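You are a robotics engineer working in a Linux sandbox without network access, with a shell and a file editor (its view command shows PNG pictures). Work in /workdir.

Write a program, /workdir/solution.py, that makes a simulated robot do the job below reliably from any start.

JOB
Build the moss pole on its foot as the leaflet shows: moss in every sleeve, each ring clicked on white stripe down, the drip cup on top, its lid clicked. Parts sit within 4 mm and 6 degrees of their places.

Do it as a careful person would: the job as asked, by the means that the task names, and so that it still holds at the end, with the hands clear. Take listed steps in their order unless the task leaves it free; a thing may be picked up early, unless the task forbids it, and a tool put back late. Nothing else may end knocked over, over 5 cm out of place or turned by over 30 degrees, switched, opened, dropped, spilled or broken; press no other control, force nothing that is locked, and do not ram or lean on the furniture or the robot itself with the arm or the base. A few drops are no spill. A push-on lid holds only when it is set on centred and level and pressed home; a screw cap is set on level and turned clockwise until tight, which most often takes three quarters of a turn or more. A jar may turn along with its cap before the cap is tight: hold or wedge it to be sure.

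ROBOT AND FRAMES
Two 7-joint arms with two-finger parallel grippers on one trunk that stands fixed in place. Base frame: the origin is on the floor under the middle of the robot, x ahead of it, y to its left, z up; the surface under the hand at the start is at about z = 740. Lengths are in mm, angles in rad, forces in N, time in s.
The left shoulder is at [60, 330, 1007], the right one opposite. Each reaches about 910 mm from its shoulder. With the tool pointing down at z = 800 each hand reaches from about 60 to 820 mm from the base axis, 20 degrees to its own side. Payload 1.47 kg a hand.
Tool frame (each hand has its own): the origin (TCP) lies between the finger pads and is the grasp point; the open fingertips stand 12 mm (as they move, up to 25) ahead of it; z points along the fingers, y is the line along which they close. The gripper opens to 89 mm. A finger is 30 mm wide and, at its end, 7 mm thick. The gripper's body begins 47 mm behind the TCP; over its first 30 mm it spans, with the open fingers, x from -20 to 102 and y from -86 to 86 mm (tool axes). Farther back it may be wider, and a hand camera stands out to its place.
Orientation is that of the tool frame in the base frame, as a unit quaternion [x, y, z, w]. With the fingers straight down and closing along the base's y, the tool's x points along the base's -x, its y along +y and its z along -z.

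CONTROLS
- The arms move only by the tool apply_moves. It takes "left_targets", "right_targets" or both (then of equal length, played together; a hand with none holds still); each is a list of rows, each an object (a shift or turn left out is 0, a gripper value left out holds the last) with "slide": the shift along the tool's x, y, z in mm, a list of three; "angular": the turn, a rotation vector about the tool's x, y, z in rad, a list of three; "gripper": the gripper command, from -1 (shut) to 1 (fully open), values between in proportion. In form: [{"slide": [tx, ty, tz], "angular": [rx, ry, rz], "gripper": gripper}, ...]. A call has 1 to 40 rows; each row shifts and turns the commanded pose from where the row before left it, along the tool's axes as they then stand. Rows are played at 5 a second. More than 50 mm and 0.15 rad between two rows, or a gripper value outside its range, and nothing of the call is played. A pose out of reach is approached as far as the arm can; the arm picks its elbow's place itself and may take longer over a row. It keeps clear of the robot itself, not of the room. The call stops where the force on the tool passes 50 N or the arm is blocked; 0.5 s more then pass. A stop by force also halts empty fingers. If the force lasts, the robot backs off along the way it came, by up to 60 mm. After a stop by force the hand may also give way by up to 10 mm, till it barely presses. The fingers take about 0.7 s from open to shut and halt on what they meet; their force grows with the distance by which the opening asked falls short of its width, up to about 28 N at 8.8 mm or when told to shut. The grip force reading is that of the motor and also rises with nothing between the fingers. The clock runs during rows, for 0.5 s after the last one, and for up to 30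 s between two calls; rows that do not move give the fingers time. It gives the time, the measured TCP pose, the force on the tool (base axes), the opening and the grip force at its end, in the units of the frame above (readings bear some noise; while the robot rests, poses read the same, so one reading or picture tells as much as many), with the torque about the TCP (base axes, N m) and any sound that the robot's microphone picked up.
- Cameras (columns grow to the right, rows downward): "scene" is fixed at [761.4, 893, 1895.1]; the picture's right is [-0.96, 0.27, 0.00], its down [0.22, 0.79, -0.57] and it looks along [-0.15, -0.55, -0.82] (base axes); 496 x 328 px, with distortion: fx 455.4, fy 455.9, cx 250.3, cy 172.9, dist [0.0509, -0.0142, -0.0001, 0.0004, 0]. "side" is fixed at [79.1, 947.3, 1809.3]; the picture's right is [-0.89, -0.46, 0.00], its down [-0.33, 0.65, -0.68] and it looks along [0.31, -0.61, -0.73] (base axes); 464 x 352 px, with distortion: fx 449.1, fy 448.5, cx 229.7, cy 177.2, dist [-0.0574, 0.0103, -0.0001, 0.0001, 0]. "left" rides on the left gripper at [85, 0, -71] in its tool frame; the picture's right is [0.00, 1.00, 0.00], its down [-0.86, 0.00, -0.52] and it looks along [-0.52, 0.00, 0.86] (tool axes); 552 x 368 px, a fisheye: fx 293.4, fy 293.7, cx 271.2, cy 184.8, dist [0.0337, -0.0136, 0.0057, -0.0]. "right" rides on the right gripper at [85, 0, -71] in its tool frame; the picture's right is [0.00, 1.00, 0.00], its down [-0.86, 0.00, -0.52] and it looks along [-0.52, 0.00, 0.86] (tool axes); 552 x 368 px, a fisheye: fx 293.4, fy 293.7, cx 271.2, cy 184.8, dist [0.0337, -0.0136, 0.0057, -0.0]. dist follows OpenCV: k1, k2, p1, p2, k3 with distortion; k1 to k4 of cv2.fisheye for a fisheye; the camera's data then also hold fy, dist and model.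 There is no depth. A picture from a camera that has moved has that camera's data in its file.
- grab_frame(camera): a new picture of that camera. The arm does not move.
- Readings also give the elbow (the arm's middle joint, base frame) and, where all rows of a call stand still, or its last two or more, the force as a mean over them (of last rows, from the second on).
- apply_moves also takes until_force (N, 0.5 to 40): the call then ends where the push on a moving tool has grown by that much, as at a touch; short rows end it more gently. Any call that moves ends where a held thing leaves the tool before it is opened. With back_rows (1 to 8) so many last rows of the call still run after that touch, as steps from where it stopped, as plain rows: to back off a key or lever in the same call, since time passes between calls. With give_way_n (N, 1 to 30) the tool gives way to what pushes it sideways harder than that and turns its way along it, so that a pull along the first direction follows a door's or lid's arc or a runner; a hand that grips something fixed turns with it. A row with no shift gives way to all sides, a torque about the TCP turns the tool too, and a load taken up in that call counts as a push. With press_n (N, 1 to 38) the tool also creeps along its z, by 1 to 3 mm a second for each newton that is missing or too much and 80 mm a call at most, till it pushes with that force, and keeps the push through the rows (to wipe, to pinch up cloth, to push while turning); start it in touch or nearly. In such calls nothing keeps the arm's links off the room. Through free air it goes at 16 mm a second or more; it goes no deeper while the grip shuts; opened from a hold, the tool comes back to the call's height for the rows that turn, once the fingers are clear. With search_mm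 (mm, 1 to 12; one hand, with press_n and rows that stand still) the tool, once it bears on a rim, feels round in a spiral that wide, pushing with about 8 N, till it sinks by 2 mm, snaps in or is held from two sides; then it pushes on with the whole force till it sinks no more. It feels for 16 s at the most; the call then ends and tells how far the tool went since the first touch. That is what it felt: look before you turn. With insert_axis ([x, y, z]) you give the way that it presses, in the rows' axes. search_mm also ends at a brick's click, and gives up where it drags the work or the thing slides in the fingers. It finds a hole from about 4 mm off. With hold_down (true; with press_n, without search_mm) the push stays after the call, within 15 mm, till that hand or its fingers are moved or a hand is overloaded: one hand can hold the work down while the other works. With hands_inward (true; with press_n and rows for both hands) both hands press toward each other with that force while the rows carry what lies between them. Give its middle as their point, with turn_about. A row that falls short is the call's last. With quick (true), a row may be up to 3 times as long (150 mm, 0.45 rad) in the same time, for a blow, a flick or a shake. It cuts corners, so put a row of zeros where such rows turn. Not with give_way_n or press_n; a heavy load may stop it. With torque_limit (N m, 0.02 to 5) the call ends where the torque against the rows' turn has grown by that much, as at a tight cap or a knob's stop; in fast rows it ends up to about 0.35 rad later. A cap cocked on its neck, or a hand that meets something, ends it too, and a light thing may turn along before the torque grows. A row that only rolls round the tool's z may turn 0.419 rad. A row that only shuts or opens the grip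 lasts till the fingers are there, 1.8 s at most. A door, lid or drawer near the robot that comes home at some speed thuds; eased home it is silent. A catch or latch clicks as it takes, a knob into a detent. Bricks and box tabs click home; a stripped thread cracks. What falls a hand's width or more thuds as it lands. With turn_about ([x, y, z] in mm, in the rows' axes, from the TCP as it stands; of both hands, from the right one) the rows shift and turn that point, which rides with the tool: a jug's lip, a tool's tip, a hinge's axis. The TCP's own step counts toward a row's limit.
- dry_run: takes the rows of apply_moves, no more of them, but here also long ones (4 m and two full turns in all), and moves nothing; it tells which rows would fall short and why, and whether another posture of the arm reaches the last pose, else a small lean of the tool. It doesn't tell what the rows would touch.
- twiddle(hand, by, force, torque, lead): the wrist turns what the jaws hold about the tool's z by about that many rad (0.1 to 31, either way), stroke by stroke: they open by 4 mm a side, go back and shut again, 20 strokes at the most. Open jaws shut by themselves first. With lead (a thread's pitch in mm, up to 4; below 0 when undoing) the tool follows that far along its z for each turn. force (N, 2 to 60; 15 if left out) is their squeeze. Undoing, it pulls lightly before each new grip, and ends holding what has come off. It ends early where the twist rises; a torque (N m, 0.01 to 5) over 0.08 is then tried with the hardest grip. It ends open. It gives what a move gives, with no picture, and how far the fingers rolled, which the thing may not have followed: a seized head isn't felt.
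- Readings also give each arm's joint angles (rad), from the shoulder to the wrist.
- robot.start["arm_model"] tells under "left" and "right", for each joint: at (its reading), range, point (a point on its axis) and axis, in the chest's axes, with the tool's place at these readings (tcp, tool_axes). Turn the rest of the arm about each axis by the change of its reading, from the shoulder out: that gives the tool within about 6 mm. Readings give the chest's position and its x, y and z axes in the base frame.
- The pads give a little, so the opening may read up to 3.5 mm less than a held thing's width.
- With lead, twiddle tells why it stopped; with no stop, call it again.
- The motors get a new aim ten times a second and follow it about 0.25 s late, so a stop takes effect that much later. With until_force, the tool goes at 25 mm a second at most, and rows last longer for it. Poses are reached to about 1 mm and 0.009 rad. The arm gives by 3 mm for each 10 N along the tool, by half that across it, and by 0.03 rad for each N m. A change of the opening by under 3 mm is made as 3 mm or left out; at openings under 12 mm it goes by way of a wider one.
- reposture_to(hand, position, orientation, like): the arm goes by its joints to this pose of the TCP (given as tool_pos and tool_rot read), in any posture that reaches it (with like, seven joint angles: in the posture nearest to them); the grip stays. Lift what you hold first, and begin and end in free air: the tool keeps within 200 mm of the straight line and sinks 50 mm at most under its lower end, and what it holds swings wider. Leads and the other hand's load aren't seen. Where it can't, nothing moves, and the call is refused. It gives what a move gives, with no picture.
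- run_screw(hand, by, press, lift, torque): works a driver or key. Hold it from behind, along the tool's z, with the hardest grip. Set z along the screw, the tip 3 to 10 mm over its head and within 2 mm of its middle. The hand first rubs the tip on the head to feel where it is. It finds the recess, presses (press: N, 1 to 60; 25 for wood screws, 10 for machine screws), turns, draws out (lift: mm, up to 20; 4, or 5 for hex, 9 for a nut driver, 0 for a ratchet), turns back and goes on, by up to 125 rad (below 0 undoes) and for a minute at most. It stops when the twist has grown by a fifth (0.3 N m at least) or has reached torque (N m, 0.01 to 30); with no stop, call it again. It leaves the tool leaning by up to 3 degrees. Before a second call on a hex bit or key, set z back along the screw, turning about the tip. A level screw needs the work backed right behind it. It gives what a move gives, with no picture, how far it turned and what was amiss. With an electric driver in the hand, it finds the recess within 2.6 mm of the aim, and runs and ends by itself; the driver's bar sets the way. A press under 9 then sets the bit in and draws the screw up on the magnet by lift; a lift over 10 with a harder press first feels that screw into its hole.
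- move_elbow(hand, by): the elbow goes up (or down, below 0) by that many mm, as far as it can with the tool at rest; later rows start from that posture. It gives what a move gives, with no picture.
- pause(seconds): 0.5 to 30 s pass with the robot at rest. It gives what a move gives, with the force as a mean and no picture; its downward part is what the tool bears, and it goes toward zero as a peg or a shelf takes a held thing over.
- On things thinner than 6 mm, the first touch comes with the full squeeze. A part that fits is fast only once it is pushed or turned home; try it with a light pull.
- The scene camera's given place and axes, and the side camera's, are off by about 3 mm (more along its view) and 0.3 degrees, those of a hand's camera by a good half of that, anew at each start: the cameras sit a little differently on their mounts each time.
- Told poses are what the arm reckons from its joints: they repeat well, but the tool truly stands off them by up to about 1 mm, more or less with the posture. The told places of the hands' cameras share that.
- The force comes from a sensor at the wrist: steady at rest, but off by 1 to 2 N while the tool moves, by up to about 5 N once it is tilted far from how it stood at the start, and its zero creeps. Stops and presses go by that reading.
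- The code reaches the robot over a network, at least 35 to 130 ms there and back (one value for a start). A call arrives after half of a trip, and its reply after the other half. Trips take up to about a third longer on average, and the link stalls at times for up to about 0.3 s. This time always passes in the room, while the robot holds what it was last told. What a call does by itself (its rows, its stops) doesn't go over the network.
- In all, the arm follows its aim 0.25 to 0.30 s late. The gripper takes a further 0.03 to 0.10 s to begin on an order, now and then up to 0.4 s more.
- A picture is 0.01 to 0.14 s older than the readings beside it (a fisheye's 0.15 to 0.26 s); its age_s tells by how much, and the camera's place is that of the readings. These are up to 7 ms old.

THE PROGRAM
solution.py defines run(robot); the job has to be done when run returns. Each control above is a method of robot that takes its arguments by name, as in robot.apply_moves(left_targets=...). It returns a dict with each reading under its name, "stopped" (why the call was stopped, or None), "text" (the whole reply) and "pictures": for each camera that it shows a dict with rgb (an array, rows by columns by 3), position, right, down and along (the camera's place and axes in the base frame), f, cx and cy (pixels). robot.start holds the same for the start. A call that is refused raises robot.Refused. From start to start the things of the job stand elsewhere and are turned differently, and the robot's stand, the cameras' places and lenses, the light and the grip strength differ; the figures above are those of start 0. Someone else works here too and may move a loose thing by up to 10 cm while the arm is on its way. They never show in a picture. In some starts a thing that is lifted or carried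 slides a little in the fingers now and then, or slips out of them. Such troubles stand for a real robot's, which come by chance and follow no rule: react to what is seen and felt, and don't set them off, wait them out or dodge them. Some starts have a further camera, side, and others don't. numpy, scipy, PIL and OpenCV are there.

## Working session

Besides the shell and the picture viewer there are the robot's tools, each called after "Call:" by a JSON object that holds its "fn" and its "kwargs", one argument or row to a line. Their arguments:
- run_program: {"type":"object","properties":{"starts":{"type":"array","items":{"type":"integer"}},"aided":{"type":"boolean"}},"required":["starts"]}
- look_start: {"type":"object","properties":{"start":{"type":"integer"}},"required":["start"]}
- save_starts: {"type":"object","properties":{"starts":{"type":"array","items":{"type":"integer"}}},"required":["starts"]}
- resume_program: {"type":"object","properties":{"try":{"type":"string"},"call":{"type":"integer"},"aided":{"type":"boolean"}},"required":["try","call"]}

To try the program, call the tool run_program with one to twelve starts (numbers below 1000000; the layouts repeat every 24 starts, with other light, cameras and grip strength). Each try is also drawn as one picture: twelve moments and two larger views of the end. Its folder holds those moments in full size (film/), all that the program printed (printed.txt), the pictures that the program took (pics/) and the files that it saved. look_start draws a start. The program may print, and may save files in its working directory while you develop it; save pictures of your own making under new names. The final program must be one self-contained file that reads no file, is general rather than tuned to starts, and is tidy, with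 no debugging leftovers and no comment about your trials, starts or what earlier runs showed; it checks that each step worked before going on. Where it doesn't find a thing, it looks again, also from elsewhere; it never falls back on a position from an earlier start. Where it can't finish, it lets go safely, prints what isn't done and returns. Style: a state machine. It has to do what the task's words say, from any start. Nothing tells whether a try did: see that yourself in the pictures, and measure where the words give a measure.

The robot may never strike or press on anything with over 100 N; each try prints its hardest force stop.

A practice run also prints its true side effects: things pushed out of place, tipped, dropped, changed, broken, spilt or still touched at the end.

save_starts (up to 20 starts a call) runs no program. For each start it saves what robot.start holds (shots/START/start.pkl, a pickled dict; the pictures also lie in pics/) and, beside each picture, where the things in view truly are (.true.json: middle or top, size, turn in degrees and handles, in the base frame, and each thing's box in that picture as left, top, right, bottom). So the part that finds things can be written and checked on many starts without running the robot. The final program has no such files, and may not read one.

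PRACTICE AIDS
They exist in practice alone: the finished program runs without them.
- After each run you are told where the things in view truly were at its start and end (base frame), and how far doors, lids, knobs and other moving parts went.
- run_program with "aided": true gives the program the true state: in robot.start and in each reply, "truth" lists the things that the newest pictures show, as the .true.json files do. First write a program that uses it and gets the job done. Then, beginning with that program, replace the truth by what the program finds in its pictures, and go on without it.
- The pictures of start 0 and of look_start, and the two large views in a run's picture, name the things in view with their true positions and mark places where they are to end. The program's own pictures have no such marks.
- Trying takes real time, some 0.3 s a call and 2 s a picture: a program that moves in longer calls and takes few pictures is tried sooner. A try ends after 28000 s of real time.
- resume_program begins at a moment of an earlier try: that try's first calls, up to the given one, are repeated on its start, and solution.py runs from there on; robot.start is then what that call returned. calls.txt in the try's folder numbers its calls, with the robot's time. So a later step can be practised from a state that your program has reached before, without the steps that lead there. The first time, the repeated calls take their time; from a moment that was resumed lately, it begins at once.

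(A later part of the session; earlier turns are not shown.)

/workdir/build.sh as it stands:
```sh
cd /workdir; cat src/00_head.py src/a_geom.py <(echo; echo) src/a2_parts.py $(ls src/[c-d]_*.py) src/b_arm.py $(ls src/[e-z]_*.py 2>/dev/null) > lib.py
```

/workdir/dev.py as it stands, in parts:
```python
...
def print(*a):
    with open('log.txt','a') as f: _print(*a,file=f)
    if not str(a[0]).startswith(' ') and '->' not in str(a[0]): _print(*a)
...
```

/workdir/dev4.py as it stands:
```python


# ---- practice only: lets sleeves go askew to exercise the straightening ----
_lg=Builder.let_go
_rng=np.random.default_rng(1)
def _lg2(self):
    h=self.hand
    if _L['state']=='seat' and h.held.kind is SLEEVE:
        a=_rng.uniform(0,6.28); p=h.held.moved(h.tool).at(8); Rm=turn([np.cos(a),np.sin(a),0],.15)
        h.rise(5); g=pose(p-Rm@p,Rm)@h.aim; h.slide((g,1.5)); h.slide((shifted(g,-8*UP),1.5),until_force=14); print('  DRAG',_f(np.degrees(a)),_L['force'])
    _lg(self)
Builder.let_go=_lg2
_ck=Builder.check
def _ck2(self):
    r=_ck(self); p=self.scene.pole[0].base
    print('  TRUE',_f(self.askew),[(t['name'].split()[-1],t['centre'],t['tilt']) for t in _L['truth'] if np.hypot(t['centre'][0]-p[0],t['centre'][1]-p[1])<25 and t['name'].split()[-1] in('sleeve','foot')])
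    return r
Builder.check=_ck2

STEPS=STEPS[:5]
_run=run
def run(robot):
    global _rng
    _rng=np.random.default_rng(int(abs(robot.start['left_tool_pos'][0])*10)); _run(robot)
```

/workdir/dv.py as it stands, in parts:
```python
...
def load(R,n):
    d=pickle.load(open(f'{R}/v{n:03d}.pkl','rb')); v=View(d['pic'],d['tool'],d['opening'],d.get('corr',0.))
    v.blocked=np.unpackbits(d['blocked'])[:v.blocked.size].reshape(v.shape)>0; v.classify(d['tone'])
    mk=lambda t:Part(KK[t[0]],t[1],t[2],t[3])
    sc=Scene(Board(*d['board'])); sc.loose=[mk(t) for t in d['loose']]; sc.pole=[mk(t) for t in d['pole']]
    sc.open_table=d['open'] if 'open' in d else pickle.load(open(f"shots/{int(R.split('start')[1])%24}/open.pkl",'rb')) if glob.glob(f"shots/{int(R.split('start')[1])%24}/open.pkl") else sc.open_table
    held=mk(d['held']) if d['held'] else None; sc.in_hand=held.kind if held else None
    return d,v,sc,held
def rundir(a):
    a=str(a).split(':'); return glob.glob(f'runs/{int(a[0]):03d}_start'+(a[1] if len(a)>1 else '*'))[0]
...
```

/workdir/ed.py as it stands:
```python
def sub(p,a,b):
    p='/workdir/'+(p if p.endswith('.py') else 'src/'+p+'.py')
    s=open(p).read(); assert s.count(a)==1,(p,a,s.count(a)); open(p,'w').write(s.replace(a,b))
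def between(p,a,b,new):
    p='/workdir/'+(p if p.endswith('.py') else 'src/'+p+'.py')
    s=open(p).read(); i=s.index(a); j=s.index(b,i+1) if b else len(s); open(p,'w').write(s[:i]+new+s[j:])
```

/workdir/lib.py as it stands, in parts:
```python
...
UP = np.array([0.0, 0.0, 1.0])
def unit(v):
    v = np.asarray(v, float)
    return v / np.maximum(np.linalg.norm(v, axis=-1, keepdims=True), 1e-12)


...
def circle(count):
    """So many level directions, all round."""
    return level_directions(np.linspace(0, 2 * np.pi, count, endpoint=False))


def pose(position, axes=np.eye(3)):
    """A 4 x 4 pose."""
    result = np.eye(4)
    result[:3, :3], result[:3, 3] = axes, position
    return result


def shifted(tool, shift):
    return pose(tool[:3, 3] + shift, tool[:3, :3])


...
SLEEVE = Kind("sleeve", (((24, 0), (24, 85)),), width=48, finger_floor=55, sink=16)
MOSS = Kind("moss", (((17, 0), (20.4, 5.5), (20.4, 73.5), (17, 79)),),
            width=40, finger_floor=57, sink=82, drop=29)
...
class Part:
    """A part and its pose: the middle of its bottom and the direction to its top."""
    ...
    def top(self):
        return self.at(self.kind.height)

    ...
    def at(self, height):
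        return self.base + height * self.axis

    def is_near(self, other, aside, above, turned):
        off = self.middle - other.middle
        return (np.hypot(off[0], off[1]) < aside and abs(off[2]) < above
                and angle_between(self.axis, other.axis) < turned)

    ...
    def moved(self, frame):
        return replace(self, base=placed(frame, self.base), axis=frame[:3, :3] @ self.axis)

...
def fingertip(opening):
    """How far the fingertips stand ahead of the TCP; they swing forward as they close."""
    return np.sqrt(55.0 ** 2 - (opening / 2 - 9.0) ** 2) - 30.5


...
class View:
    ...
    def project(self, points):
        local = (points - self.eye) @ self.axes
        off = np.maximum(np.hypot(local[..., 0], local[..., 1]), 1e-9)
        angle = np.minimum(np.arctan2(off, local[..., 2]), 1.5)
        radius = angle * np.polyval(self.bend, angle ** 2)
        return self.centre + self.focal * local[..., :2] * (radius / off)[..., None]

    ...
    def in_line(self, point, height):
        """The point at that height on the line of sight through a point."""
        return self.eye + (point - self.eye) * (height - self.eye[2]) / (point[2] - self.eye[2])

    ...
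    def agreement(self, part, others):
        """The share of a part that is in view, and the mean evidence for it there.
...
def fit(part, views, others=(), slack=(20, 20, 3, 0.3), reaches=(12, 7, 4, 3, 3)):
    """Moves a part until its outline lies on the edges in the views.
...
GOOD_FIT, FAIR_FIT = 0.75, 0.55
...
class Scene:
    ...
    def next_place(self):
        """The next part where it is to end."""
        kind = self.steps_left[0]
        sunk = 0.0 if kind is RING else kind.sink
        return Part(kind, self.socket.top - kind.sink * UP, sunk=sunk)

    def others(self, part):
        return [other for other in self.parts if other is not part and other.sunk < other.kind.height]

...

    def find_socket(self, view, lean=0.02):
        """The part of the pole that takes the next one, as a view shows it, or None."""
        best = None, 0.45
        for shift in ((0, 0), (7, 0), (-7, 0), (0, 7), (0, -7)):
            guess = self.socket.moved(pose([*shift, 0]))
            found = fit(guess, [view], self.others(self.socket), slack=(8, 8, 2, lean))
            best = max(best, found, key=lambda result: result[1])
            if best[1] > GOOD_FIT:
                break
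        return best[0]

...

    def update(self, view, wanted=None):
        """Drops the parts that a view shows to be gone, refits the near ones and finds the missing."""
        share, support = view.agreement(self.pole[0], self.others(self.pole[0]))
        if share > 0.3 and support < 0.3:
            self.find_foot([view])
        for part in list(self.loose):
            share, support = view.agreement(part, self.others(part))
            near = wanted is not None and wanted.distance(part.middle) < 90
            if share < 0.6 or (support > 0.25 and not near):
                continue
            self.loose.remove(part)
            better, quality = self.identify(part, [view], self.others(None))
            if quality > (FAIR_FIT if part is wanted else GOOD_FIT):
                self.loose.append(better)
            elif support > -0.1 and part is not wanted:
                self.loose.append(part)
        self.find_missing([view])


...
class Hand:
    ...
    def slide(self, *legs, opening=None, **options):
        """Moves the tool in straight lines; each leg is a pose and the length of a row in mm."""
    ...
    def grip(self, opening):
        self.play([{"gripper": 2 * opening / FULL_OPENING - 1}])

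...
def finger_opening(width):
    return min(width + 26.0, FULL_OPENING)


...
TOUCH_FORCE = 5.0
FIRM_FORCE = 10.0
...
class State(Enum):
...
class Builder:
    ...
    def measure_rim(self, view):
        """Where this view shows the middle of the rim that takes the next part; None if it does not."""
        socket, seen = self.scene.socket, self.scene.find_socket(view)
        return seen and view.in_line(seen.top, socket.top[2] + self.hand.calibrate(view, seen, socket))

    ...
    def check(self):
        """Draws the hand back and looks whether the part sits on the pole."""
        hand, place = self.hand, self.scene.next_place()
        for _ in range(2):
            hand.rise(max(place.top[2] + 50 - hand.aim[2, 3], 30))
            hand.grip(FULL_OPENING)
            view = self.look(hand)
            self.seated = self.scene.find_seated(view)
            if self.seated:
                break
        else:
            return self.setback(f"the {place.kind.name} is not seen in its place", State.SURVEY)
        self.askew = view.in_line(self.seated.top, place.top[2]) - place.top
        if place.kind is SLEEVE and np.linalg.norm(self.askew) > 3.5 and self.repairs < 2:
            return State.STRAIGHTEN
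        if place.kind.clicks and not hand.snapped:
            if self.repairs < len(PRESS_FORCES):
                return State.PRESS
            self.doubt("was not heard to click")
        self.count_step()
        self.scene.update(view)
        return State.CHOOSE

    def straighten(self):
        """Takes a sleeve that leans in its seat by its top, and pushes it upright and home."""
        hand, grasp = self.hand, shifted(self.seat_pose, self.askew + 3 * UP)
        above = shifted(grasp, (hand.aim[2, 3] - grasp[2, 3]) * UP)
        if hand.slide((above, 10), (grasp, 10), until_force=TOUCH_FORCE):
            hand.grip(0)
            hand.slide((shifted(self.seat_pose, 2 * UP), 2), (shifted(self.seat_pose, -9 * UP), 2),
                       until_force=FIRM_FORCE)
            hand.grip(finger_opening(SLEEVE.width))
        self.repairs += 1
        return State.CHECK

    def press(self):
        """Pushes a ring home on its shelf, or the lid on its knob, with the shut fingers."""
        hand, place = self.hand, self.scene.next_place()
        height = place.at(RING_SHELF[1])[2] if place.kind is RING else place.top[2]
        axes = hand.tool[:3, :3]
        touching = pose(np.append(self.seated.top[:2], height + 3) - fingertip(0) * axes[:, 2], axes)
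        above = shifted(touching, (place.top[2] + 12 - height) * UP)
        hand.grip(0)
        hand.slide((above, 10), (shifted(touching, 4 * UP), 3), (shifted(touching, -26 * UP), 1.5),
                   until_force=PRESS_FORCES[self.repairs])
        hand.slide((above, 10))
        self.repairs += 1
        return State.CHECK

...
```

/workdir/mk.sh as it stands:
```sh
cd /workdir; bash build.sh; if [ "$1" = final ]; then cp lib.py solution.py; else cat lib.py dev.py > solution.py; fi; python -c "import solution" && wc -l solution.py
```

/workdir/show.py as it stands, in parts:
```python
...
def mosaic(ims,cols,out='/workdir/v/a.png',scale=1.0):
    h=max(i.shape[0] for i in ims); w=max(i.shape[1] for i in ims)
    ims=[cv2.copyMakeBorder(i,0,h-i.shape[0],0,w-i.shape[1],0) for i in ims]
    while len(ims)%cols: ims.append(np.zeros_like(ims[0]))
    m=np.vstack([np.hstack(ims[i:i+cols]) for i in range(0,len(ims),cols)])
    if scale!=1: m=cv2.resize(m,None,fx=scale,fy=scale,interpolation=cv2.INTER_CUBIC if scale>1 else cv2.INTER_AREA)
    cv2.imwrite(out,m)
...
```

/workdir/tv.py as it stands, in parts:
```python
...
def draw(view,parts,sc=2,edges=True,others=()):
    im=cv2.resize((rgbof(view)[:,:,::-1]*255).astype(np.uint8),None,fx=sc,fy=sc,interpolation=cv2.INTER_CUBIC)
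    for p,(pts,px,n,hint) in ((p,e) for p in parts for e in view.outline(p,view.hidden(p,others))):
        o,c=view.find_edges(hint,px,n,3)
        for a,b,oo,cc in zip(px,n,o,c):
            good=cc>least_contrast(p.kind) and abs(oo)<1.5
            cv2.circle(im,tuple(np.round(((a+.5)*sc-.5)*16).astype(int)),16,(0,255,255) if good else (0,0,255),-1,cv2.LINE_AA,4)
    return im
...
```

Call:
{"fn": "run_program", "kwargs": {
  "starts": [42,5,16],
  "aided": true
}}

```text
start 42: the program ran to its end; ended at 230 s after 147 calls; force stops 0; side effects: none; picture: runs/029_start42/film.png
truly, at the start (base frame, mm): cast pole foot middle [513.0, -178.0, 763.0], turned -76.0 degrees; black mesh sleeve middle [549.0, -31.0, 791.0], turned -154.0 degrees; pressed moss core middle [610.0, 179.0, 788.0], turned 13.0 degrees; black mesh sleeve middle [352.0, 300.0, 791.0], turned 11.0 degrees; pressed moss core middle [584.0, 265.0, 788.0], turned -141.0 degrees; black mesh sleeve middle [476.0, 193.0, 791.0], turned -125.0 degrees; pressed moss core middle [336.0, 217.0, 788.0], turned 73.0 degrees; white drip cup middle [305.0, -359.0, 770.0], turned 99.0 degrees; green joining ring middle [552.0, -357.0, 763.0], turned -80.0 degrees; green joining ring middle [354.0, -101.0, 763.0], turned 47.0 degrees; green joining ring middle [349.0, -474.0, 763.0], turned -66.0 degrees; blue drip lid middle [552.0, -476.0, 762.0], turned 28.0 degrees; moss pole kit board middle [475.0, -112.0, 744.0], turned -89.0 degrees
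truly, at the end (base frame, mm): cast pole foot middle [513.0, -178.0, 763.0], turned -76.0 degrees; black mesh sleeve middle [513.0, -178.0, 803.0], turned 173.0 degrees; pressed moss core middle [610.0, 179.0, 788.0], turned 13.0 degrees; black mesh sleeve middle [352.0, 300.0, 791.0], turned 11.0 degrees; pressed moss core middle [513.0, -179.0, 803.0], turned 150.0 degrees; black mesh sleeve middle [514.0, -179.0, 891.0], turned -60.0 degrees; pressed moss core middle [514.0, -179.0, 891.0], turned 18.0 degrees; white drip cup middle [305.0, -359.0, 770.0], turned 99.0 degrees; green joining ring middle [513.0, -178.0, 851.0], turned -54.0 degrees; green joining ring middle [354.0, -101.0, 763.0], turned 47.0 degrees; green joining ring middle [349.0, -474.0, 763.0], turned -66.0 degrees; blue drip lid middle [552.0, -476.0, 762.0], turned 28.0 degrees
The moss pole is built.

start 5: the program ran to its end; ended at 609 s after 317 calls; force stops 0; side effects: mp sleeve0 on the floor; picture: runs/029_start5/film.png
truly, at the start (base frame, mm): cast pole foot middle [498.0, -172.0, 763.0], turned 101.0 degrees; black mesh sleeve middle [429.0, -55.0, 791.0], turned 180.0 degrees; pressed moss core middle [640.0, 247.0, 788.0], turned 63.0 degrees; black mesh sleeve middle [656.0, -14.0, 791.0], turned -52.0 degrees; pressed moss core middle [567.0, 92.0, 788.0], turned 63.0 degrees; black mesh sleeve middle [520.0, 193.0, 791.0], turned 119.0 degrees; pressed moss core middle [404.0, 169.0, 788.0], turned -2.0 degrees; white drip cup middle [629.0, -258.0, 774.0], turned -130.0 degrees; green joining ring middle [363.0, -167.0, 763.0], turned -64.0 degrees; green joining ring middle [574.0, -348.0, 763.0], turned -107.0 degrees; green joining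 ring middle [397.0, -539.0, 763.0], turned 122.0 degrees; blue drip lid middle [571.0, -515.0, 762.0], turned -57.0 degrees; moss pole kit board middle [527.0, -135.0, 744.0], turned -87.0 degrees
truly, at the end (base frame, mm): cast pole foot middle [477.0, -200.0, 763.0], turned 98.0 degrees; black mesh sleeve middle [452.0, 162.0, 24.0], turned -34.0 degrees; pressed moss core middle [640.0, 247.0, 788.0], turned 63.0 degrees; black mesh sleeve middle [477.0, -201.0, 891.0], turned 95.0 degrees; pressed moss core middle [477.0, -201.0, 803.0], turned -56.0 degrees; black mesh sleeve middle [477.0, -200.0, 803.0], turned 101.0 degrees; pressed moss core middle [477.0, -202.0, 891.0], turned -63.0 degrees; white drip cup middle [629.0, -258.0, 774.0], turned -130.0 degrees; green joining ring middle [363.0, -167.0, 763.0], turned -64.0 degrees; green joining ring middle [477.0, -200.0, 851.0], turned -41.0 degrees; green joining ring middle [392.0, -543.0, 762.0], turned 122.0 degrees; blue drip lid middle [571.0, -515.0, 762.0], turned -57.0 degrees
Step 1: the sleeve is not seen in its place.
Step 1: the sleeve did not find its seat.
Step 1: the pole's top is not to be seen.
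Step 1: the sleeve did not find its seat.
Step 1: the part or the pole has shifted.
Step 1: the sleeve cannot go on the pole as it is held.
Step 1: the part or the pole has shifted.
Step 1: the sleeve cannot go on the pole as it is held.
Step 1: the sleeve is not seen in its place.
Step 2: the moss did not find its seat.
Step 5: the moss has slipped out of the fingers.
Not sure: the sleeve of step 1 was felt to seat and is nowhere else, but was not seen in its place.

start 16: the program ran to its end; ended at 379 s after 224 calls; force stops 0; side effects: none; picture: runs/029_start16/film.png
truly, at the start (base frame, mm): cast pole foot middle [434.0, -201.0, 763.0], turned 81.0 degrees; black mesh sleeve middle [569.0, 89.0, 791.0], turned 81.0 degrees; pressed moss core middle [291.0, 48.0, 788.0], turned 36.0 degrees; black mesh sleeve middle [416.0, -1.0, 791.0], turned 162.0 degrees; pressed moss core middle [288.0, 295.0, 788.0], turned -47.0 degrees; black mesh sleeve middle [492.0, 194.0, 791.0], turned -104.0 degrees; pressed moss core middle [490.0, 45.0, 788.0], turned -122.0 degrees; white drip cup middle [306.0, -150.0, 774.0], turned 10.0 degrees; green joining ring middle [318.0, -60.0, 763.0], turned 26.0 degrees; green joining ring middle [310.0, -378.0, 763.0], turned 171.0 degrees; green joining ring middle [349.0, -478.0, 763.0], turned -134.0 degrees; blue drip lid middle [555.0, -408.0, 762.0], turned -116.0 degrees; moss pole kit board middle [430.0, -110.0, 744.0], turned -90.0 degrees
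truly, at the end (base frame, mm): cast pole foot middle [412.0, -232.0, 763.0], turned 78.0 degrees; black mesh sleeve middle [721.0, -118.0, 764.0], turned -1.0 degrees; pressed moss core middle [412.0, -233.0, 891.0], turned 11.0 degrees; black mesh sleeve middle [412.0, -232.0, 803.0], turned 123.0 degrees; pressed moss core middle [288.0, 295.0, 788.0], turned -47.0 degrees; black mesh sleeve middle [412.0, -232.0, 891.0], turned -162.0 degrees; pressed moss core middle [412.0, -231.0, 803.0], turned 171.0 degrees; white drip cup middle [306.0, -150.0, 774.0], turned 10.0 degrees; green joining ring middle [318.0, -60.0, 763.0], turned 26.0 degrees; green joining ring middle [310.0, -378.0, 763.0], turned 171.0 degrees; green joining ring middle [412.0, -232.0, 851.0], turned -155.0 degrees; blue drip lid middle [555.0, -408.0, 762.0], turned -116.0 degrees
Step 1: the sleeve is not seen in its place.
Step 1: the sleeve did not find its seat.
Step 1: the part or the pole has shifted.
Step 1: the sleeve cannot go on the pole as it is held.
Step 1: the part or the pole has shifted.
Step 1: the sleeve cannot go on the pole as it is held.
Step 3: the ring is not between the fingers.
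Step 3: the ring is not where it was seen.
The moss pole is built.
```

```bash
cd /workdir && grep -h -E "DRAG|straighten|TRUE|Step|Not" runs/029_*/log.txt | cut -c1-240
```

```text
  DRAG 353.6 [-3.4, 5.7, 10.0]
Step 1: the sleeve is not seen in its place.
  TRUE nan [('foot', [434.0, -201.0, 763.0], 0), ('sleeve', [434.0, -206.0, 807.0], 9)]
Step 1: the sleeve did not find its seat.
Step 1: the part or the pole has shifted.
Step 1: the sleeve cannot go on the pole as it is held.
Step 1: the part or the pole has shifted.
Step 1: the sleeve cannot go on the pole as it is held.
  DRAG 341.7 [3.5, 2.0, 6.0]
  TRUE [0.5, 1.1, 0.0] [('foot', [412.0, -232.0, 763.0], 0), ('sleeve', [412.0, -231.0, 803.0], 0)]
  TRUE [-0.2, 0.7, 0.0] [('foot', [412.0, -232.0, 763.0], 0), ('sleeve', [412.0, -231.0, 803.0], 0)]
Step 3: the ring is not between the fingers.
Step 3: the ring is not where it was seen.
  TRUE [0.6, -0.1, 0.0] [('foot', [412.0, -232.0, 763.0], 0), ('sleeve', [412.0, -232.0, 803.0], 0)]
  DRAG 26.7 [-0.5, -0.8, 7.9]
  TRUE [0.7, 0.3, 0.0] [('foot', [412.0, -232.0, 763.0], 0), ('sleeve', [412.0, -232.0, 803.0], 0), ('sleeve', [412.0, -232.0, 892.0], 0)]
  TRUE [0.0, 0.2, 0.0] [('foot', [412.0, -232.0, 763.0], 0), ('sleeve', [412.0, -232.0, 803.0], 0), ('sleeve', [412.0, -232.0, 891.0], 0)]
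  DRAG 89.9 [-4.3, 3.5, 9.9]
  TRUE [5.4, -2.1, 0.0] [('foot', [513.0, -178.0, 763.0], 0), ('sleeve', [520.0, -178.0, 807.0], 11)]
  67.1 v8 straighten->CHECK cpu0.0 
  TRUE [7.4, 1.6, 0.0] [('foot', [513.0, -178.0, 763.0], 0), ('sleeve', [519.0, -177.0, 807.0], 10)]
  78.9 v9 straighten->CHECK cpu0.0 
  TRUE [-0.6, -0.2, 0.0] [('foot', [513.0, -178.0, 763.0], 0), ('sleeve', [513.0, -178.0, 803.0], 0)]
  TRUE [0.1, -0.3, 0.0] [('foot', [513.0, -178.0, 763.0], 0), ('sleeve', [513.0, -178.0, 803.0], 0)]
  TRUE [-0.0, 0.6, 0.0] [('foot', [513.0, -178.0, 763.0], 0), ('sleeve', [513.0, -177.0, 803.0], 0)]
  DRAG 265.0 [-2.7, -1.1, 12.4]
  TRUE [1.0, -3.5, 0.0] [('foot', [513.0, -178.0, 763.0], 0), ('sleeve', [514.0, -177.0, 803.0], 0), ('sleeve', [508.0, -177.0, 895.0], 8)]
 193.5 v22 straighten->CHECK cpu0.0 
  TRUE [0.7, -0.8, 0.0] [('foot', [513.0, -178.0, 763.0], 0), ('sleeve', [513.0, -178.0, 803.0], 0), ('sleeve', [513.0, -178.0, 892.0], 0)]
  TRUE [0.3, -0.2, 0.0] [('foot', [513.0, -178.0, 763.0], 0), ('sleeve', [513.0, -178.0, 803.0], 0), ('sleeve', [514.0, -179.0, 891.0], 0)]
  DRAG 238.7 [-2.3, 3.6, 9.1]
Step 1: the sleeve is not seen in its place.
  TRUE nan [('foot', [498.0, -172.0, 763.0], 0), ('sleeve', [494.0, -169.0, 806.0], 8)]
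Step 1: the sleeve did not find its seat.
Step 1: the pole's top is not to be seen.
Step 1: the sleeve did not find its seat.
Step 1: the part or the pole has shifted.
Step 1: the sleeve cannot go on the pole as it is held.
Step 1: the part or the pole has shifted.
Step 1: the sleeve cannot go on the pole as it is held.
  DRAG 306.3 [0.1, 3.3, 8.1]
Step 1: the sleeve is not seen in its place.
  TRUE nan [('foot', [477.0, -200.0, 763.0], 0), ('sleeve', [473.0, -204.0, 807.0], 9)]
Step 2: the moss did not find its seat.
  TRUE [8.1, 8.8, 0.0] [('foot', [477.0, -200.0, 763.0], 0), ('sleeve', [477.0, -200.0, 803.0], 0)]
  TRUE [0.6, -0.9, 0.0] [('foot', [477.0, -200.0, 763.0], 0), ('sleeve', [477.0, -200.0, 803.0], 0)]
  DRAG 295.9 [-2.3, -0.5, 10.9]
  TRUE [0.5, 0.2, 0.0] [('foot', [477.0, -200.0, 763.0], 0), ('sleeve', [478.0, -200.0, 892.0], 0), ('sleeve', [477.0, -200.0, 803.0], 0)]
Step 5: the moss has slipped out of the fingers.
  TRUE [-0.0, -0.4, 0.0] [('foot', [477.0, -200.0, 763.0], 0), ('sleeve', [477.0, -201.0, 891.0], 0), ('sleeve', [477.0, -200.0, 803.0], 0)]
Not sure: the sleeve of step 1 was felt to seat and is nowhere else, but was not seen in its place.
```

```bash
cd /workdir && sed -n 6,30p runs/029_start16/log.txt | cut -c1-420; echo; sed -n 6,16p runs/029_start5/log.txt | cut -c1-420; cat > t_ck.py <<'E'
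from dv import *
ims=[]
for a,n in (('29:16',8),('29:5',8),('29:42',8),('29:42',9),('29:42',23),('22:42',8)):
    R=rundir(a); d,v,sc,held=load(R,n)
    if d['state']!='check': print(a,n,d['state']); continue
    pl=sc.next_place(); out=[]
    tr=[t for t in d['truth'] if 'sleeve' in t['name'] and np.linalg.norm(np.array(t['centre'])-pl.middle)<20][0]
    seen,q=fit(pl,[v],sc.others(None),slack=(5,5,3,.05)); out.append((round(q,2),(seen.middle-pl.middle).round(1).tolist(),round(np.degrees(seen.lean))))
    best=(seen,q)
    for ang in np.arange(6)*np.pi/3:
        ax=unit(UP+.14*np.array([np.cos(ang),np.sin(ang),0])); g=replace(pl,base=pl.at(10)+3*UP-10*ax,axis=ax)
        best=max(best,fit(g,[v],sc.others(None),slack=(3,3,2,.05)),key=lambda r:r[1])
    seen,q=best; out.append((round(q,2),(seen.middle-pl.middle).round(1).tolist(),round(np.degrees(seen.lean)),(v.in_line(seen.top,pl.top[2])-pl.top).round(1).tolist(),(seen.top-pl.top).round(1).tolist()))
    print(a,n,(tr['centre']-pl.middle).round(1),tr['tilt'],out)
    c=v.project(pl.middle).astype(int); ims.append(draw(v,[pl,seen][1:],sc=2,others=sc.parts)[max(2*c[1]-220,0):2*c[1]+200,2*c[0]-210:2*c[0]+210][:400])
mosaic(ims,3)
E
python t_ck.py
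```

```text
  45.0 v7 aim->SEAT cpu0.1  held[-0.9, -0.5, 78.8] tilt0.6 w47.3 c-0.9 qh0.92 n2 rim[433.2, -200.0, 776.8] qs1.00 seat[433.1, -200.6, 839.6]
      !49.9 left at [433.0, -200.8, 838.8] F[-0.5, 0.0, 0.4] w47.3  the force on the tool changed by as much as was asked []
  DRAG 353.6 [-3.4, 5.7, 10.0]
  56.5 v7 seat->CHECK cpu0.0  at[432.1, -211.3, 841.4] snapped=False
Step 1: the sleeve is not seen in its place.
  62.7 v9 check->SURVEY cpu0.2 sleeve[433.2, -199.1, 803.9]/0 q0.19
  TRUE nan [('foot', [434.0, -201.0, 763.0], 0), ('sleeve', [434.0, -206.0, 807.0], 9)]
  94.2 v13 survey->CHOOSE cpu1.2 board[428.0, -112.0] sleeve[490.8, 193.1, 791.5]/0 sleeve[414.7, -2.2, 791.5]/0 moss[488.6, 44.1, 788.5]/0 moss[289.2, 47.2, 788.5]/0 ring[347.8, -479.9, 763.5]/0 foot[432.7, -202.8, 763.0]/0
 103.1 v13 choose->APPROACH cpu2.3 right sleeve[414.7, -2.2, 791.5]/0 relay=False cost10.7 z[0.0, 0.0, -1.0] q[-1.3, -0.3, 2.0, 2.1, 0.4, 0.9, 2.3]
 107.5 v14 approach->GRASP cpu0.1 sleeve[416.8, -1.8, 791.5]/0
 112.1 v15 grasp->CARRY cpu0.1 sleeve[416.4, -1.7, 790.6]/0 q0.96 held[-0.6, 0.0, 77.1] tilt0.3 w48.0 c-0.9
 113.2 v15 carry->AIM cpu0.1 
 116.2 v16 aim->SEAT cpu0.4  held[-0.1, -0.3, 77.4] tilt-1.4 w47.5 c-1.0 qh0.73 n38 rim[434.2, -202.5, 776.9] qs0.82 seat[432.6, -203.8, 838.3]
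      !119.3 right at [433.0, -203.2, 858.0] F[1.7, 2.0, 0.1] w47.5  the force on the tool changed by as much as was asked []
      !120.7 right at [433.2, -203.2, 857.6] F[1.4, 1.7, 0.6] w47.5  the force on the tool changed by as much as was asked []
      !137.9 right at [436.0, -207.5, 855.4] F[0.9, -0.5, 9.1] w47.3 None ['the right tool went since the first touch: [2.8, -4.1, -1.9]']
Step 1: the sleeve did not find its seat.
 138.7 v16 seat->CARRY cpu0.0  held[-0.1, -0.3, 77.4] tilt-1.4 w47.3 c-1.0 at[434.3, -208.0, 875.0] snapped=False
 141.6 v16 carry->AIM cpu0.4 
Step 1: the part or the pole has shifted.
 142.7 v17 aim->CARRY cpu0.1  held[-8.1, -0.1, 73.3] tilt4.2 w47.3 c-0.9 qh1.00 n4 rim[412.8, -233.5, 777.1] qs0.75 seat[432.6, -203.8, 838.3]
Step 1: the sleeve cannot go on the pole as it is held.
 142.7 v17 carry->SET_DOWN cpu0.0 
      !151.3 right at [381.3, -22.0, 826.1] F[0.0, -0.4, 1.2] w47.3  the force on the tool changed by as much as was asked []
 155.7 v19 set_down->CHOOSE cpu0.5 

  51.4 v7 aim->SEAT cpu0.1  held[-0.5, 0.5, 78.4] tilt0.7 w47.1 c-2.8 qh0.93 n2 rim[502.0, -173.8, 777.0] qs1.00 seat[501.6, -173.2, 839.4]
      !56.3 left at [500.6, -172.9, 838.3] F[-0.9, 0.4, 0.3] w47.1  the force on the tool changed by as much as was asked []
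  DRAG 238.7 [-2.3, 3.6, 9.1]
  62.8 v7 seat->CHECK cpu0.0  at[491.4, -167.5, 840.7] snapped=False
Step 1: the sleeve is not seen in its place.
  69.3 v9 check->SURVEY cpu0.2 sleeve[503.1, -174.2, 802.9]/1 q0.38
  TRUE nan [('foot', [498.0, -172.0, 763.0], 0), ('sleeve', [494.0, -169.0, 806.0], 8)]
 100.8 v13 survey->CHOOSE cpu1.6 board[524.0, -136.0] sleeve[655.9, -14.3, 791.5]/0 sleeve[520.4, 192.6, 791.5]/0 moss[568.0, 91.3, 788.5]/0 moss[404.1, 169.4, 788.5]/0 ring[573.1, -347.2, 763.5]/0 foot[498.2, -172.0, 763.0]/0
 108.9 v13 choose->APPROACH cpu2.2 right sleeve[655.9, -14.3, 791.5]/0 relay=False cost9.2 z[0.0, 0.0, -1.0] q[0.9, 1.0, -0.9, 1.0, 0.7, 1.4, 2.5]
 113.4 v14 approach->GRASP cpu0.1 sleeve[657.1, -11.5, 791.5]/0
 118.1 v15 grasp->CARRY cpu0.1 sleeve[657.4, -11.4, 789.3]/0 q0.97 held[-0.9, -0.0, 77.5] tilt0.7 w47.7 c-2.2
29:16 8 [ 0.8 -6.   3.5] 9 [(0.19, [0.1, 0.9, 0.4], 0), (0.8, [-1.0, -5.1, 3.1], 9, [-1.7, -11.2, 0.0], [0.0, -11.9, 2.5])]
29:5 8 [-8.   4.8  2.5] 8 [(0.38, [1.1, -0.4, -0.6], 1), (0.89, [-5.0, 3.5, 2.5], 8, [-11.0, 6.6, 0.0], [-9.9, 6.3, 2.2])]
29:42 8 [8.8 0.4 3.5] 11 [(0.63, [4.8, -0.1, 0.3], 3), (0.83, [6.2, 0.1, 3.6], 10, [10.6, -0.6, 0.0], [13.6, 0.2, 3.0])]
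29:42 9 [7.8 1.4 3.5] 10 [(0.7, [5.7, 1.5, -0.6], 2), (0.86, [5.5, 1.7, 2.9], 8, [10.1, 2.2, 0.0], [11.6, 2.6, 2.5])]
29:42 23 [1.7 0.2 0.5] 0 [(0.79, [0.2, 0.0, -1.1], 0), (0.79, [0.2, 0.0, -1.1], 0, [0.7, -0.8, 0.0], [0.2, -0.3, -1.1])]
22:42 8 [4.6 2.4 2.5] 6 [(0.88, [3.6, 3.1, 1.4], 1), (0.88, [3.6, 3.1, 1.4], 1, [3.2, 3.5, 0.0], [4.3, 3.8, 1.4])]
```

View /workdir/v/a.png

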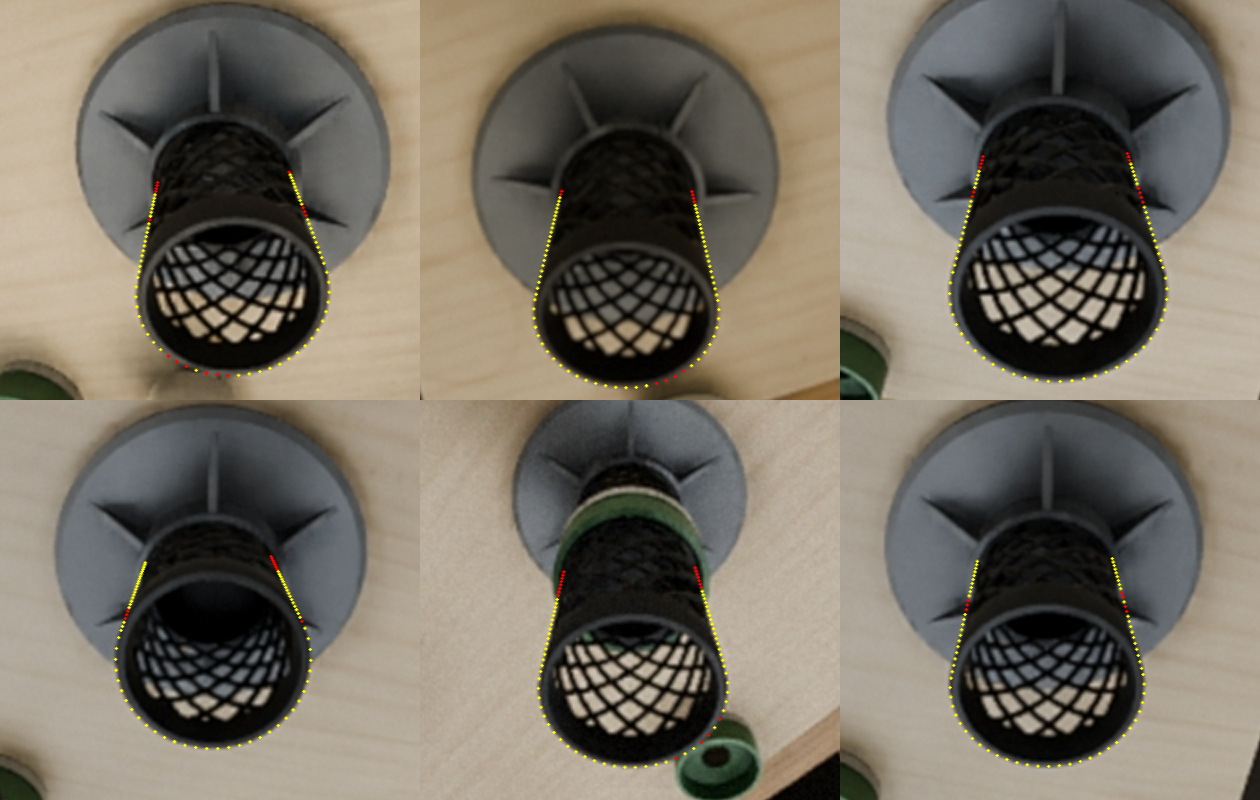

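```bash
cd /workdir && cat > e_tmp.py <<'E'
from ed import *
between('d_scene','    def find_socket(self, view, lean=0.02):','    def update(self, view, wanted=None):','''    def find_on_pole(self, part, view):
        """A part of the pole as a view shows it near its place, or None. A sleeve may be wedged aslant."""
        guesses, best = [part], (None, 0.45)
        if part.kind is SLEEVE:
            guesses += [replace(part, base=part.at(3), axis=unit(UP + 0.13 * side)) for side in circle(6)]
        for guess in guesses + [part.moved(pose(7 * side)) for side in circle(4)]:
            found = fit(guess, [view], self.others(part), slack=(8, 8, 2, 0.02))
            best = max(best, found, key=lambda result: result[1])
            if best[1] > GOOD_FIT:
                break
        return best[0]

    def find_seated(self, view):
        """The next part as a view shows it in its place on the pole, or None."""
        place = self.next_place()
        if place.kind is MOSS:
            sleeve = self.find_on_pole(self.socket, view) or self.socket
            seen = Part(MOSS, sleeve.at(SLEEVE.height - MOSS.sink), sleeve.axis, sunk=MOSS.height - 4)
            share, support = view.agreement(seen, self.loose)
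            return seen if share > 0.5 and support > 0.4 else None
        seen = self.find_on_pole(place, view)
        return seen if seen and seen.is_near(place, aside=10, above=6, turned=0.2) else None

''')
sub('g_build','''        socket, seen = self.scene.socket, self.scene.find_socket(view)
''','''        socket = self.scene.socket
        seen = self.scene.find_on_pole(socket, view)
''')
between('g_build','    def straighten(self):','    def press(self):','''    def straighten(self):
        """Takes a sleeve that leans in its seat by its top, and pushes it upright and home."""
        hand, axes = self.hand, self.hand.tool[:3, :3]
        hold = self.scene.next_place().at(SLEEVE.finger_floor + 9)
        upright = pose(hold - fingertip(SLEEVE.width) * axes[:, 2], axes)
        grasp = shifted(upright, self.askew)
        if hand.slide((shifted(grasp, 45 * UP), 10), (grasp, 10), until_force=TOUCH_FORCE):
            hand.grip(0)
            hand.slide((upright, 2), (shifted(upright, -12 * UP), 2), until_force=FIRM_FORCE)
            hand.grip(finger_opening(SLEEVE.width))
        self.repairs += 1
        return State.CHECK

''')
sub('g_build','''self.repairs < 2:''','''self.repairs < 3:''')
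E
python e_tmp.py; bash mk.sh; cat > t_ck2.py <<'E'
from dv import *
import re,collections
M=collections.defaultdict(list)
for R in [r for a in sys.argv[1:] for r in sorted(glob.glob(f'runs/{int(a):03d}_*'))]:
    for f in sorted(glob.glob(R+'/v*.pkl')):
        n=int(f[-7:-4])
        if pickle.load(open(f,'rb'))['state']!='check': continue
        d,v,sc,held=load(R,n); pl=sc.next_place(); seen=sc.find_seated(v); tag=f"{R[5:8]}:{R.split('start')[1]}:{n}"
        M[pl.kind.name].append((round(float(np.linalg.norm(v.in_line(seen.top,pl.top[2])-pl.top)),1) if seen else 99,round(np.degrees(seen.lean)) if seen else 0,tag))
for k in M:
    s=sorted(M[k]); print(k,len(s),'median',s[len(s)//2][0],s[-9:])
E
OMP_NUM_THREADS=1 python t_ck2.py 21 22 28 29; grep -B4 -A3 "slipped" runs/029_start5/log.txt | cut -c1-250
```

```text
1951 solution.py
sleeve 66 median 0.8 [(9.8, 8, '029:42:8'), (10.0, 7, '029:42:9'), (11.1, 8, '029:16:8'), (11.1, 8, '029:42:22'), (11.3, 9, '029:5:36'), (11.3, 9, '029:5:37'), (11.4, 9, '029:16:9'), (12.1, 7, '029:5:9'), (12.4, 6, '029:5:8')]
moss 59 median 0.6 [(1.1, 0, '028:3:24'), (1.2, 1, '021:38:41'), (1.3, 0, '028:42:36'), (1.5, 0, '021:35:36'), (1.6, 7, '022:40:42'), (1.8, 0, '021:38:24'), (12.0, 0, '029:5:53'), (17.0, 7, '022:42:13'), (17.3, 7, '022:42:12')]
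ring 54 median 0.7 [(1.2, 0, '022:40:16'), (1.3, 0, '021:25:16'), (1.4, 0, '021:25:28'), (1.4, 0, '021:34:29'), (1.5, 0, '022:41:19'), (1.5, 0, '022:45:28'), (1.6, 0, '022:44:29'), (1.9, 0, '021:37:16'), (2.0, 0, '021:34:41')]
cup 17 median 0.5 [(0.5, 0, '028:3:47'), (0.6, 0, '021:37:44'), (0.6, 0, '022:47:50'), (0.7, 0, '021:38:49'), (0.7, 0, '022:41:51'), (0.7, 0, '028:42:44'), (0.8, 0, '021:35:44'), (0.8, 0, '021:36:45'), (1.1, 0, '022:40:50')]
lid 17 median 0.4 [(0.4, 0, '022:39:48'), (0.4, 0, '022:41:55'), (0.4, 0, '022:44:49'), (0.4, 0, '028:42:48'), (0.5, 0, '021:37:48'), (0.6, 0, '021:36:49'), (0.6, 0, '022:40:54'), (0.7, 0, '021:34:49'), (0.8, 0, '021:35:48')]
 541.5 v63 grasp->CARRY cpu0.1 moss[406.0, 168.5, 788.6]/1 q0.92 held[-0.5, 0.0, 80.4] tilt1.2 w40.3 c-2.7
      !543.2 right at [455.1, 47.6, 981.9] F[2.5, -4.3, 5.5] w0.0  the held thing left the tool ['heard: thud']
      reposture right False [438.0, -225.0, 1039.0] [1.07, -0.41, -0.67, 2.15, -0.26, 1.31, -0.02] [-0.6, 0.66, 1.01, -0.44, 0.16, -0.13, -0.97]
 543.2 v63 carry->RECOVER cpu0.1 
Step 5: the moss has slipped out of the fingers.
 546.5 v63 recover->SURVEY cpu0.0 
 574.9 v67 survey->CHOOSE cpu0.6 board[524.0, -136.0] moss[436.7, 88.6, 788.5]/0 foot[476.6, -199.1, 763.0]/0 sleeve[476.6, -199.1, 803.5]/0 moss[476.6, -199.1, 803.5]/0 ring[476.6, -199.1, 850.5]/0 sleeve[476.6, -199.1, 891.5]/0
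 580.3 v67 choose->APPROACH cpu1.5 right moss[436.7, 88.6, 788.5]/0 relay=False cost13.3 z[0.0, 0.0, -1.0] q[1.5, 0.5, -0.8, 1.8, 0.4, 1.1, 1.9]
```

```bash
cd /workdir && sed -i 's/^STEPS=STEPS\[:5\]//' dev4.py && bash mk.sh && cat dev4.py >> solution.py
```

```text
1951 solution.py
```

Call:
{"fn": "run_program", "kwargs": {
  "starts": [5,16],
  "aided": true
}}

```text
start 5: the program ran to its end; ended at 418 s after 260 calls; force stops 0; side effects: none; picture: runs/030_start5/film.png
truly, at the start (base frame, mm): cast pole foot middle [498.0, -172.0, 763.0], turned 101.0 degrees; black mesh sleeve middle [429.0, -55.0, 791.0], turned 180.0 degrees; pressed moss core middle [640.0, 247.0, 788.0], turned 63.0 degrees; black mesh sleeve middle [656.0, -14.0, 791.0], turned -52.0 degrees; pressed moss core middle [567.0, 92.0, 788.0], turned 63.0 degrees; black mesh sleeve middle [520.0, 193.0, 791.0], turned 119.0 degrees; pressed moss core middle [404.0, 169.0, 788.0], turned -2.0 degrees; white drip cup middle [629.0, -258.0, 774.0], turned -130.0 degrees; green joining ring middle [363.0, -167.0, 763.0], turned -64.0 degrees; green joining ring middle [574.0, -348.0, 763.0], turned -107.0 degrees; green joining ring middle [397.0, -539.0, 763.0], turned 122.0 degrees; blue drip lid middle [571.0, -515.0, 762.0], turned -57.0 degrees; moss pole kit board middle [527.0, -135.0, 744.0], turned -87.0 degrees
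truly, at the end (base frame, mm): cast pole foot middle [499.0, -172.0, 763.0], turned 101.0 degrees; black mesh sleeve middle [499.0, -172.0, 803.0], turned 149.0 degrees; pressed moss core middle [500.0, -172.0, 979.0], turned -2.0 degrees; black mesh sleeve middle [499.0, -172.0, 891.0], turned -70.0 degrees; pressed moss core middle [500.0, -173.0, 803.0], turned 20.0 degrees; black mesh sleeve middle [499.0, -172.0, 979.0], turned 26.0 degrees; pressed moss core middle [500.0, -171.0, 891.0], turned -2.0 degrees; white drip cup middle [500.0, -172.0, 1050.0], turned -46.0 degrees; green joining ring middle [499.0, -172.0, 851.0], turned -6.0 degrees; green joining ring middle [499.0, -172.0, 939.0], turned -146.0 degrees; green joining ring middle [499.0, -172.0, 1026.0], turned -161.0 degrees; blue drip lid middle [500.0, -172.0, 1085.0], turned -41.0 degrees
Step 8: the moss is not where it was seen.
Step 11: the part or the pole has shifted.
The moss pole is built.

start 16: the program ran to its end; ended at 432 s after 271 calls; force stops 0; side effects: none; picture: runs/030_start16/film.png
truly, at the start (base frame, mm): cast pole foot middle [434.0, -201.0, 763.0], turned 81.0 degrees; black mesh sleeve middle [569.0, 89.0, 791.0], turned 81.0 degrees; pressed moss core middle [291.0, 48.0, 788.0], turned 36.0 degrees; black mesh sleeve middle [416.0, -1.0, 791.0], turned 162.0 degrees; pressed moss core middle [288.0, 295.0, 788.0], turned -47.0 degrees; black mesh sleeve middle [492.0, 194.0, 791.0], turned -104.0 degrees; pressed moss core middle [490.0, 45.0, 788.0], turned -122.0 degrees; white drip cup middle [306.0, -150.0, 774.0], turned 10.0 degrees; green joining ring middle [318.0, -60.0, 763.0], turned 26.0 degrees; green joining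 ring middle [310.0, -378.0, 763.0], turned 171.0 degrees; green joining ring middle [349.0, -478.0, 763.0], turned -134.0 degrees; blue drip lid middle [555.0, -408.0, 762.0], turned -116.0 degrees; moss pole kit board middle [430.0, -110.0, 744.0], turned -90.0 degrees
truly, at the end (base frame, mm): cast pole foot middle [434.0, -200.0, 763.0], turned 81.0 degrees; black mesh sleeve middle [435.0, -200.0, 803.0], turned 21.0 degrees; pressed moss core middle [435.0, -201.0, 891.0], turned 28.0 degrees; black mesh sleeve middle [434.0, -200.0, 891.0], turned 110.0 degrees; pressed moss core middle [434.0, -200.0, 979.0], turned -177.0 degrees; black mesh sleeve middle [434.0, -200.0, 979.0], turned -71.0 degrees; pressed moss core middle [435.0, -199.0, 803.0], turned 179.0 degrees; white drip cup middle [434.0, -201.0, 1050.0], turned -21.0 degrees; green joining ring middle [435.0, -200.0, 851.0], turned 58.0 degrees; green joining ring middle [434.0, -200.0, 1027.0], turned -175.0 degrees; green joining ring middle [434.0, -200.0, 939.0], turned -51.0 degrees; blue drip lid middle [434.0, -201.0, 1082.0], turned -132.0 degrees
The moss pole is built.
```

```bash
cd /workdir && grep -h -E -B1 -A1 "straighten" runs/030_*/log.txt | cut -c1-240; bash mk.sh
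```

```text
      !68.4 left at [430.7, -209.3, 847.6] F[0.4, -0.1, 1.4] w47.3  the force on the tool changed by as much as was asked []
  69.6 v8 straighten->CHECK cpu0.0 
  72.6 v9 check->CHOOSE cpu0.1 sleeve[432.9, -198.9, 803.0]/0 q0.83
1951 solution.py
```

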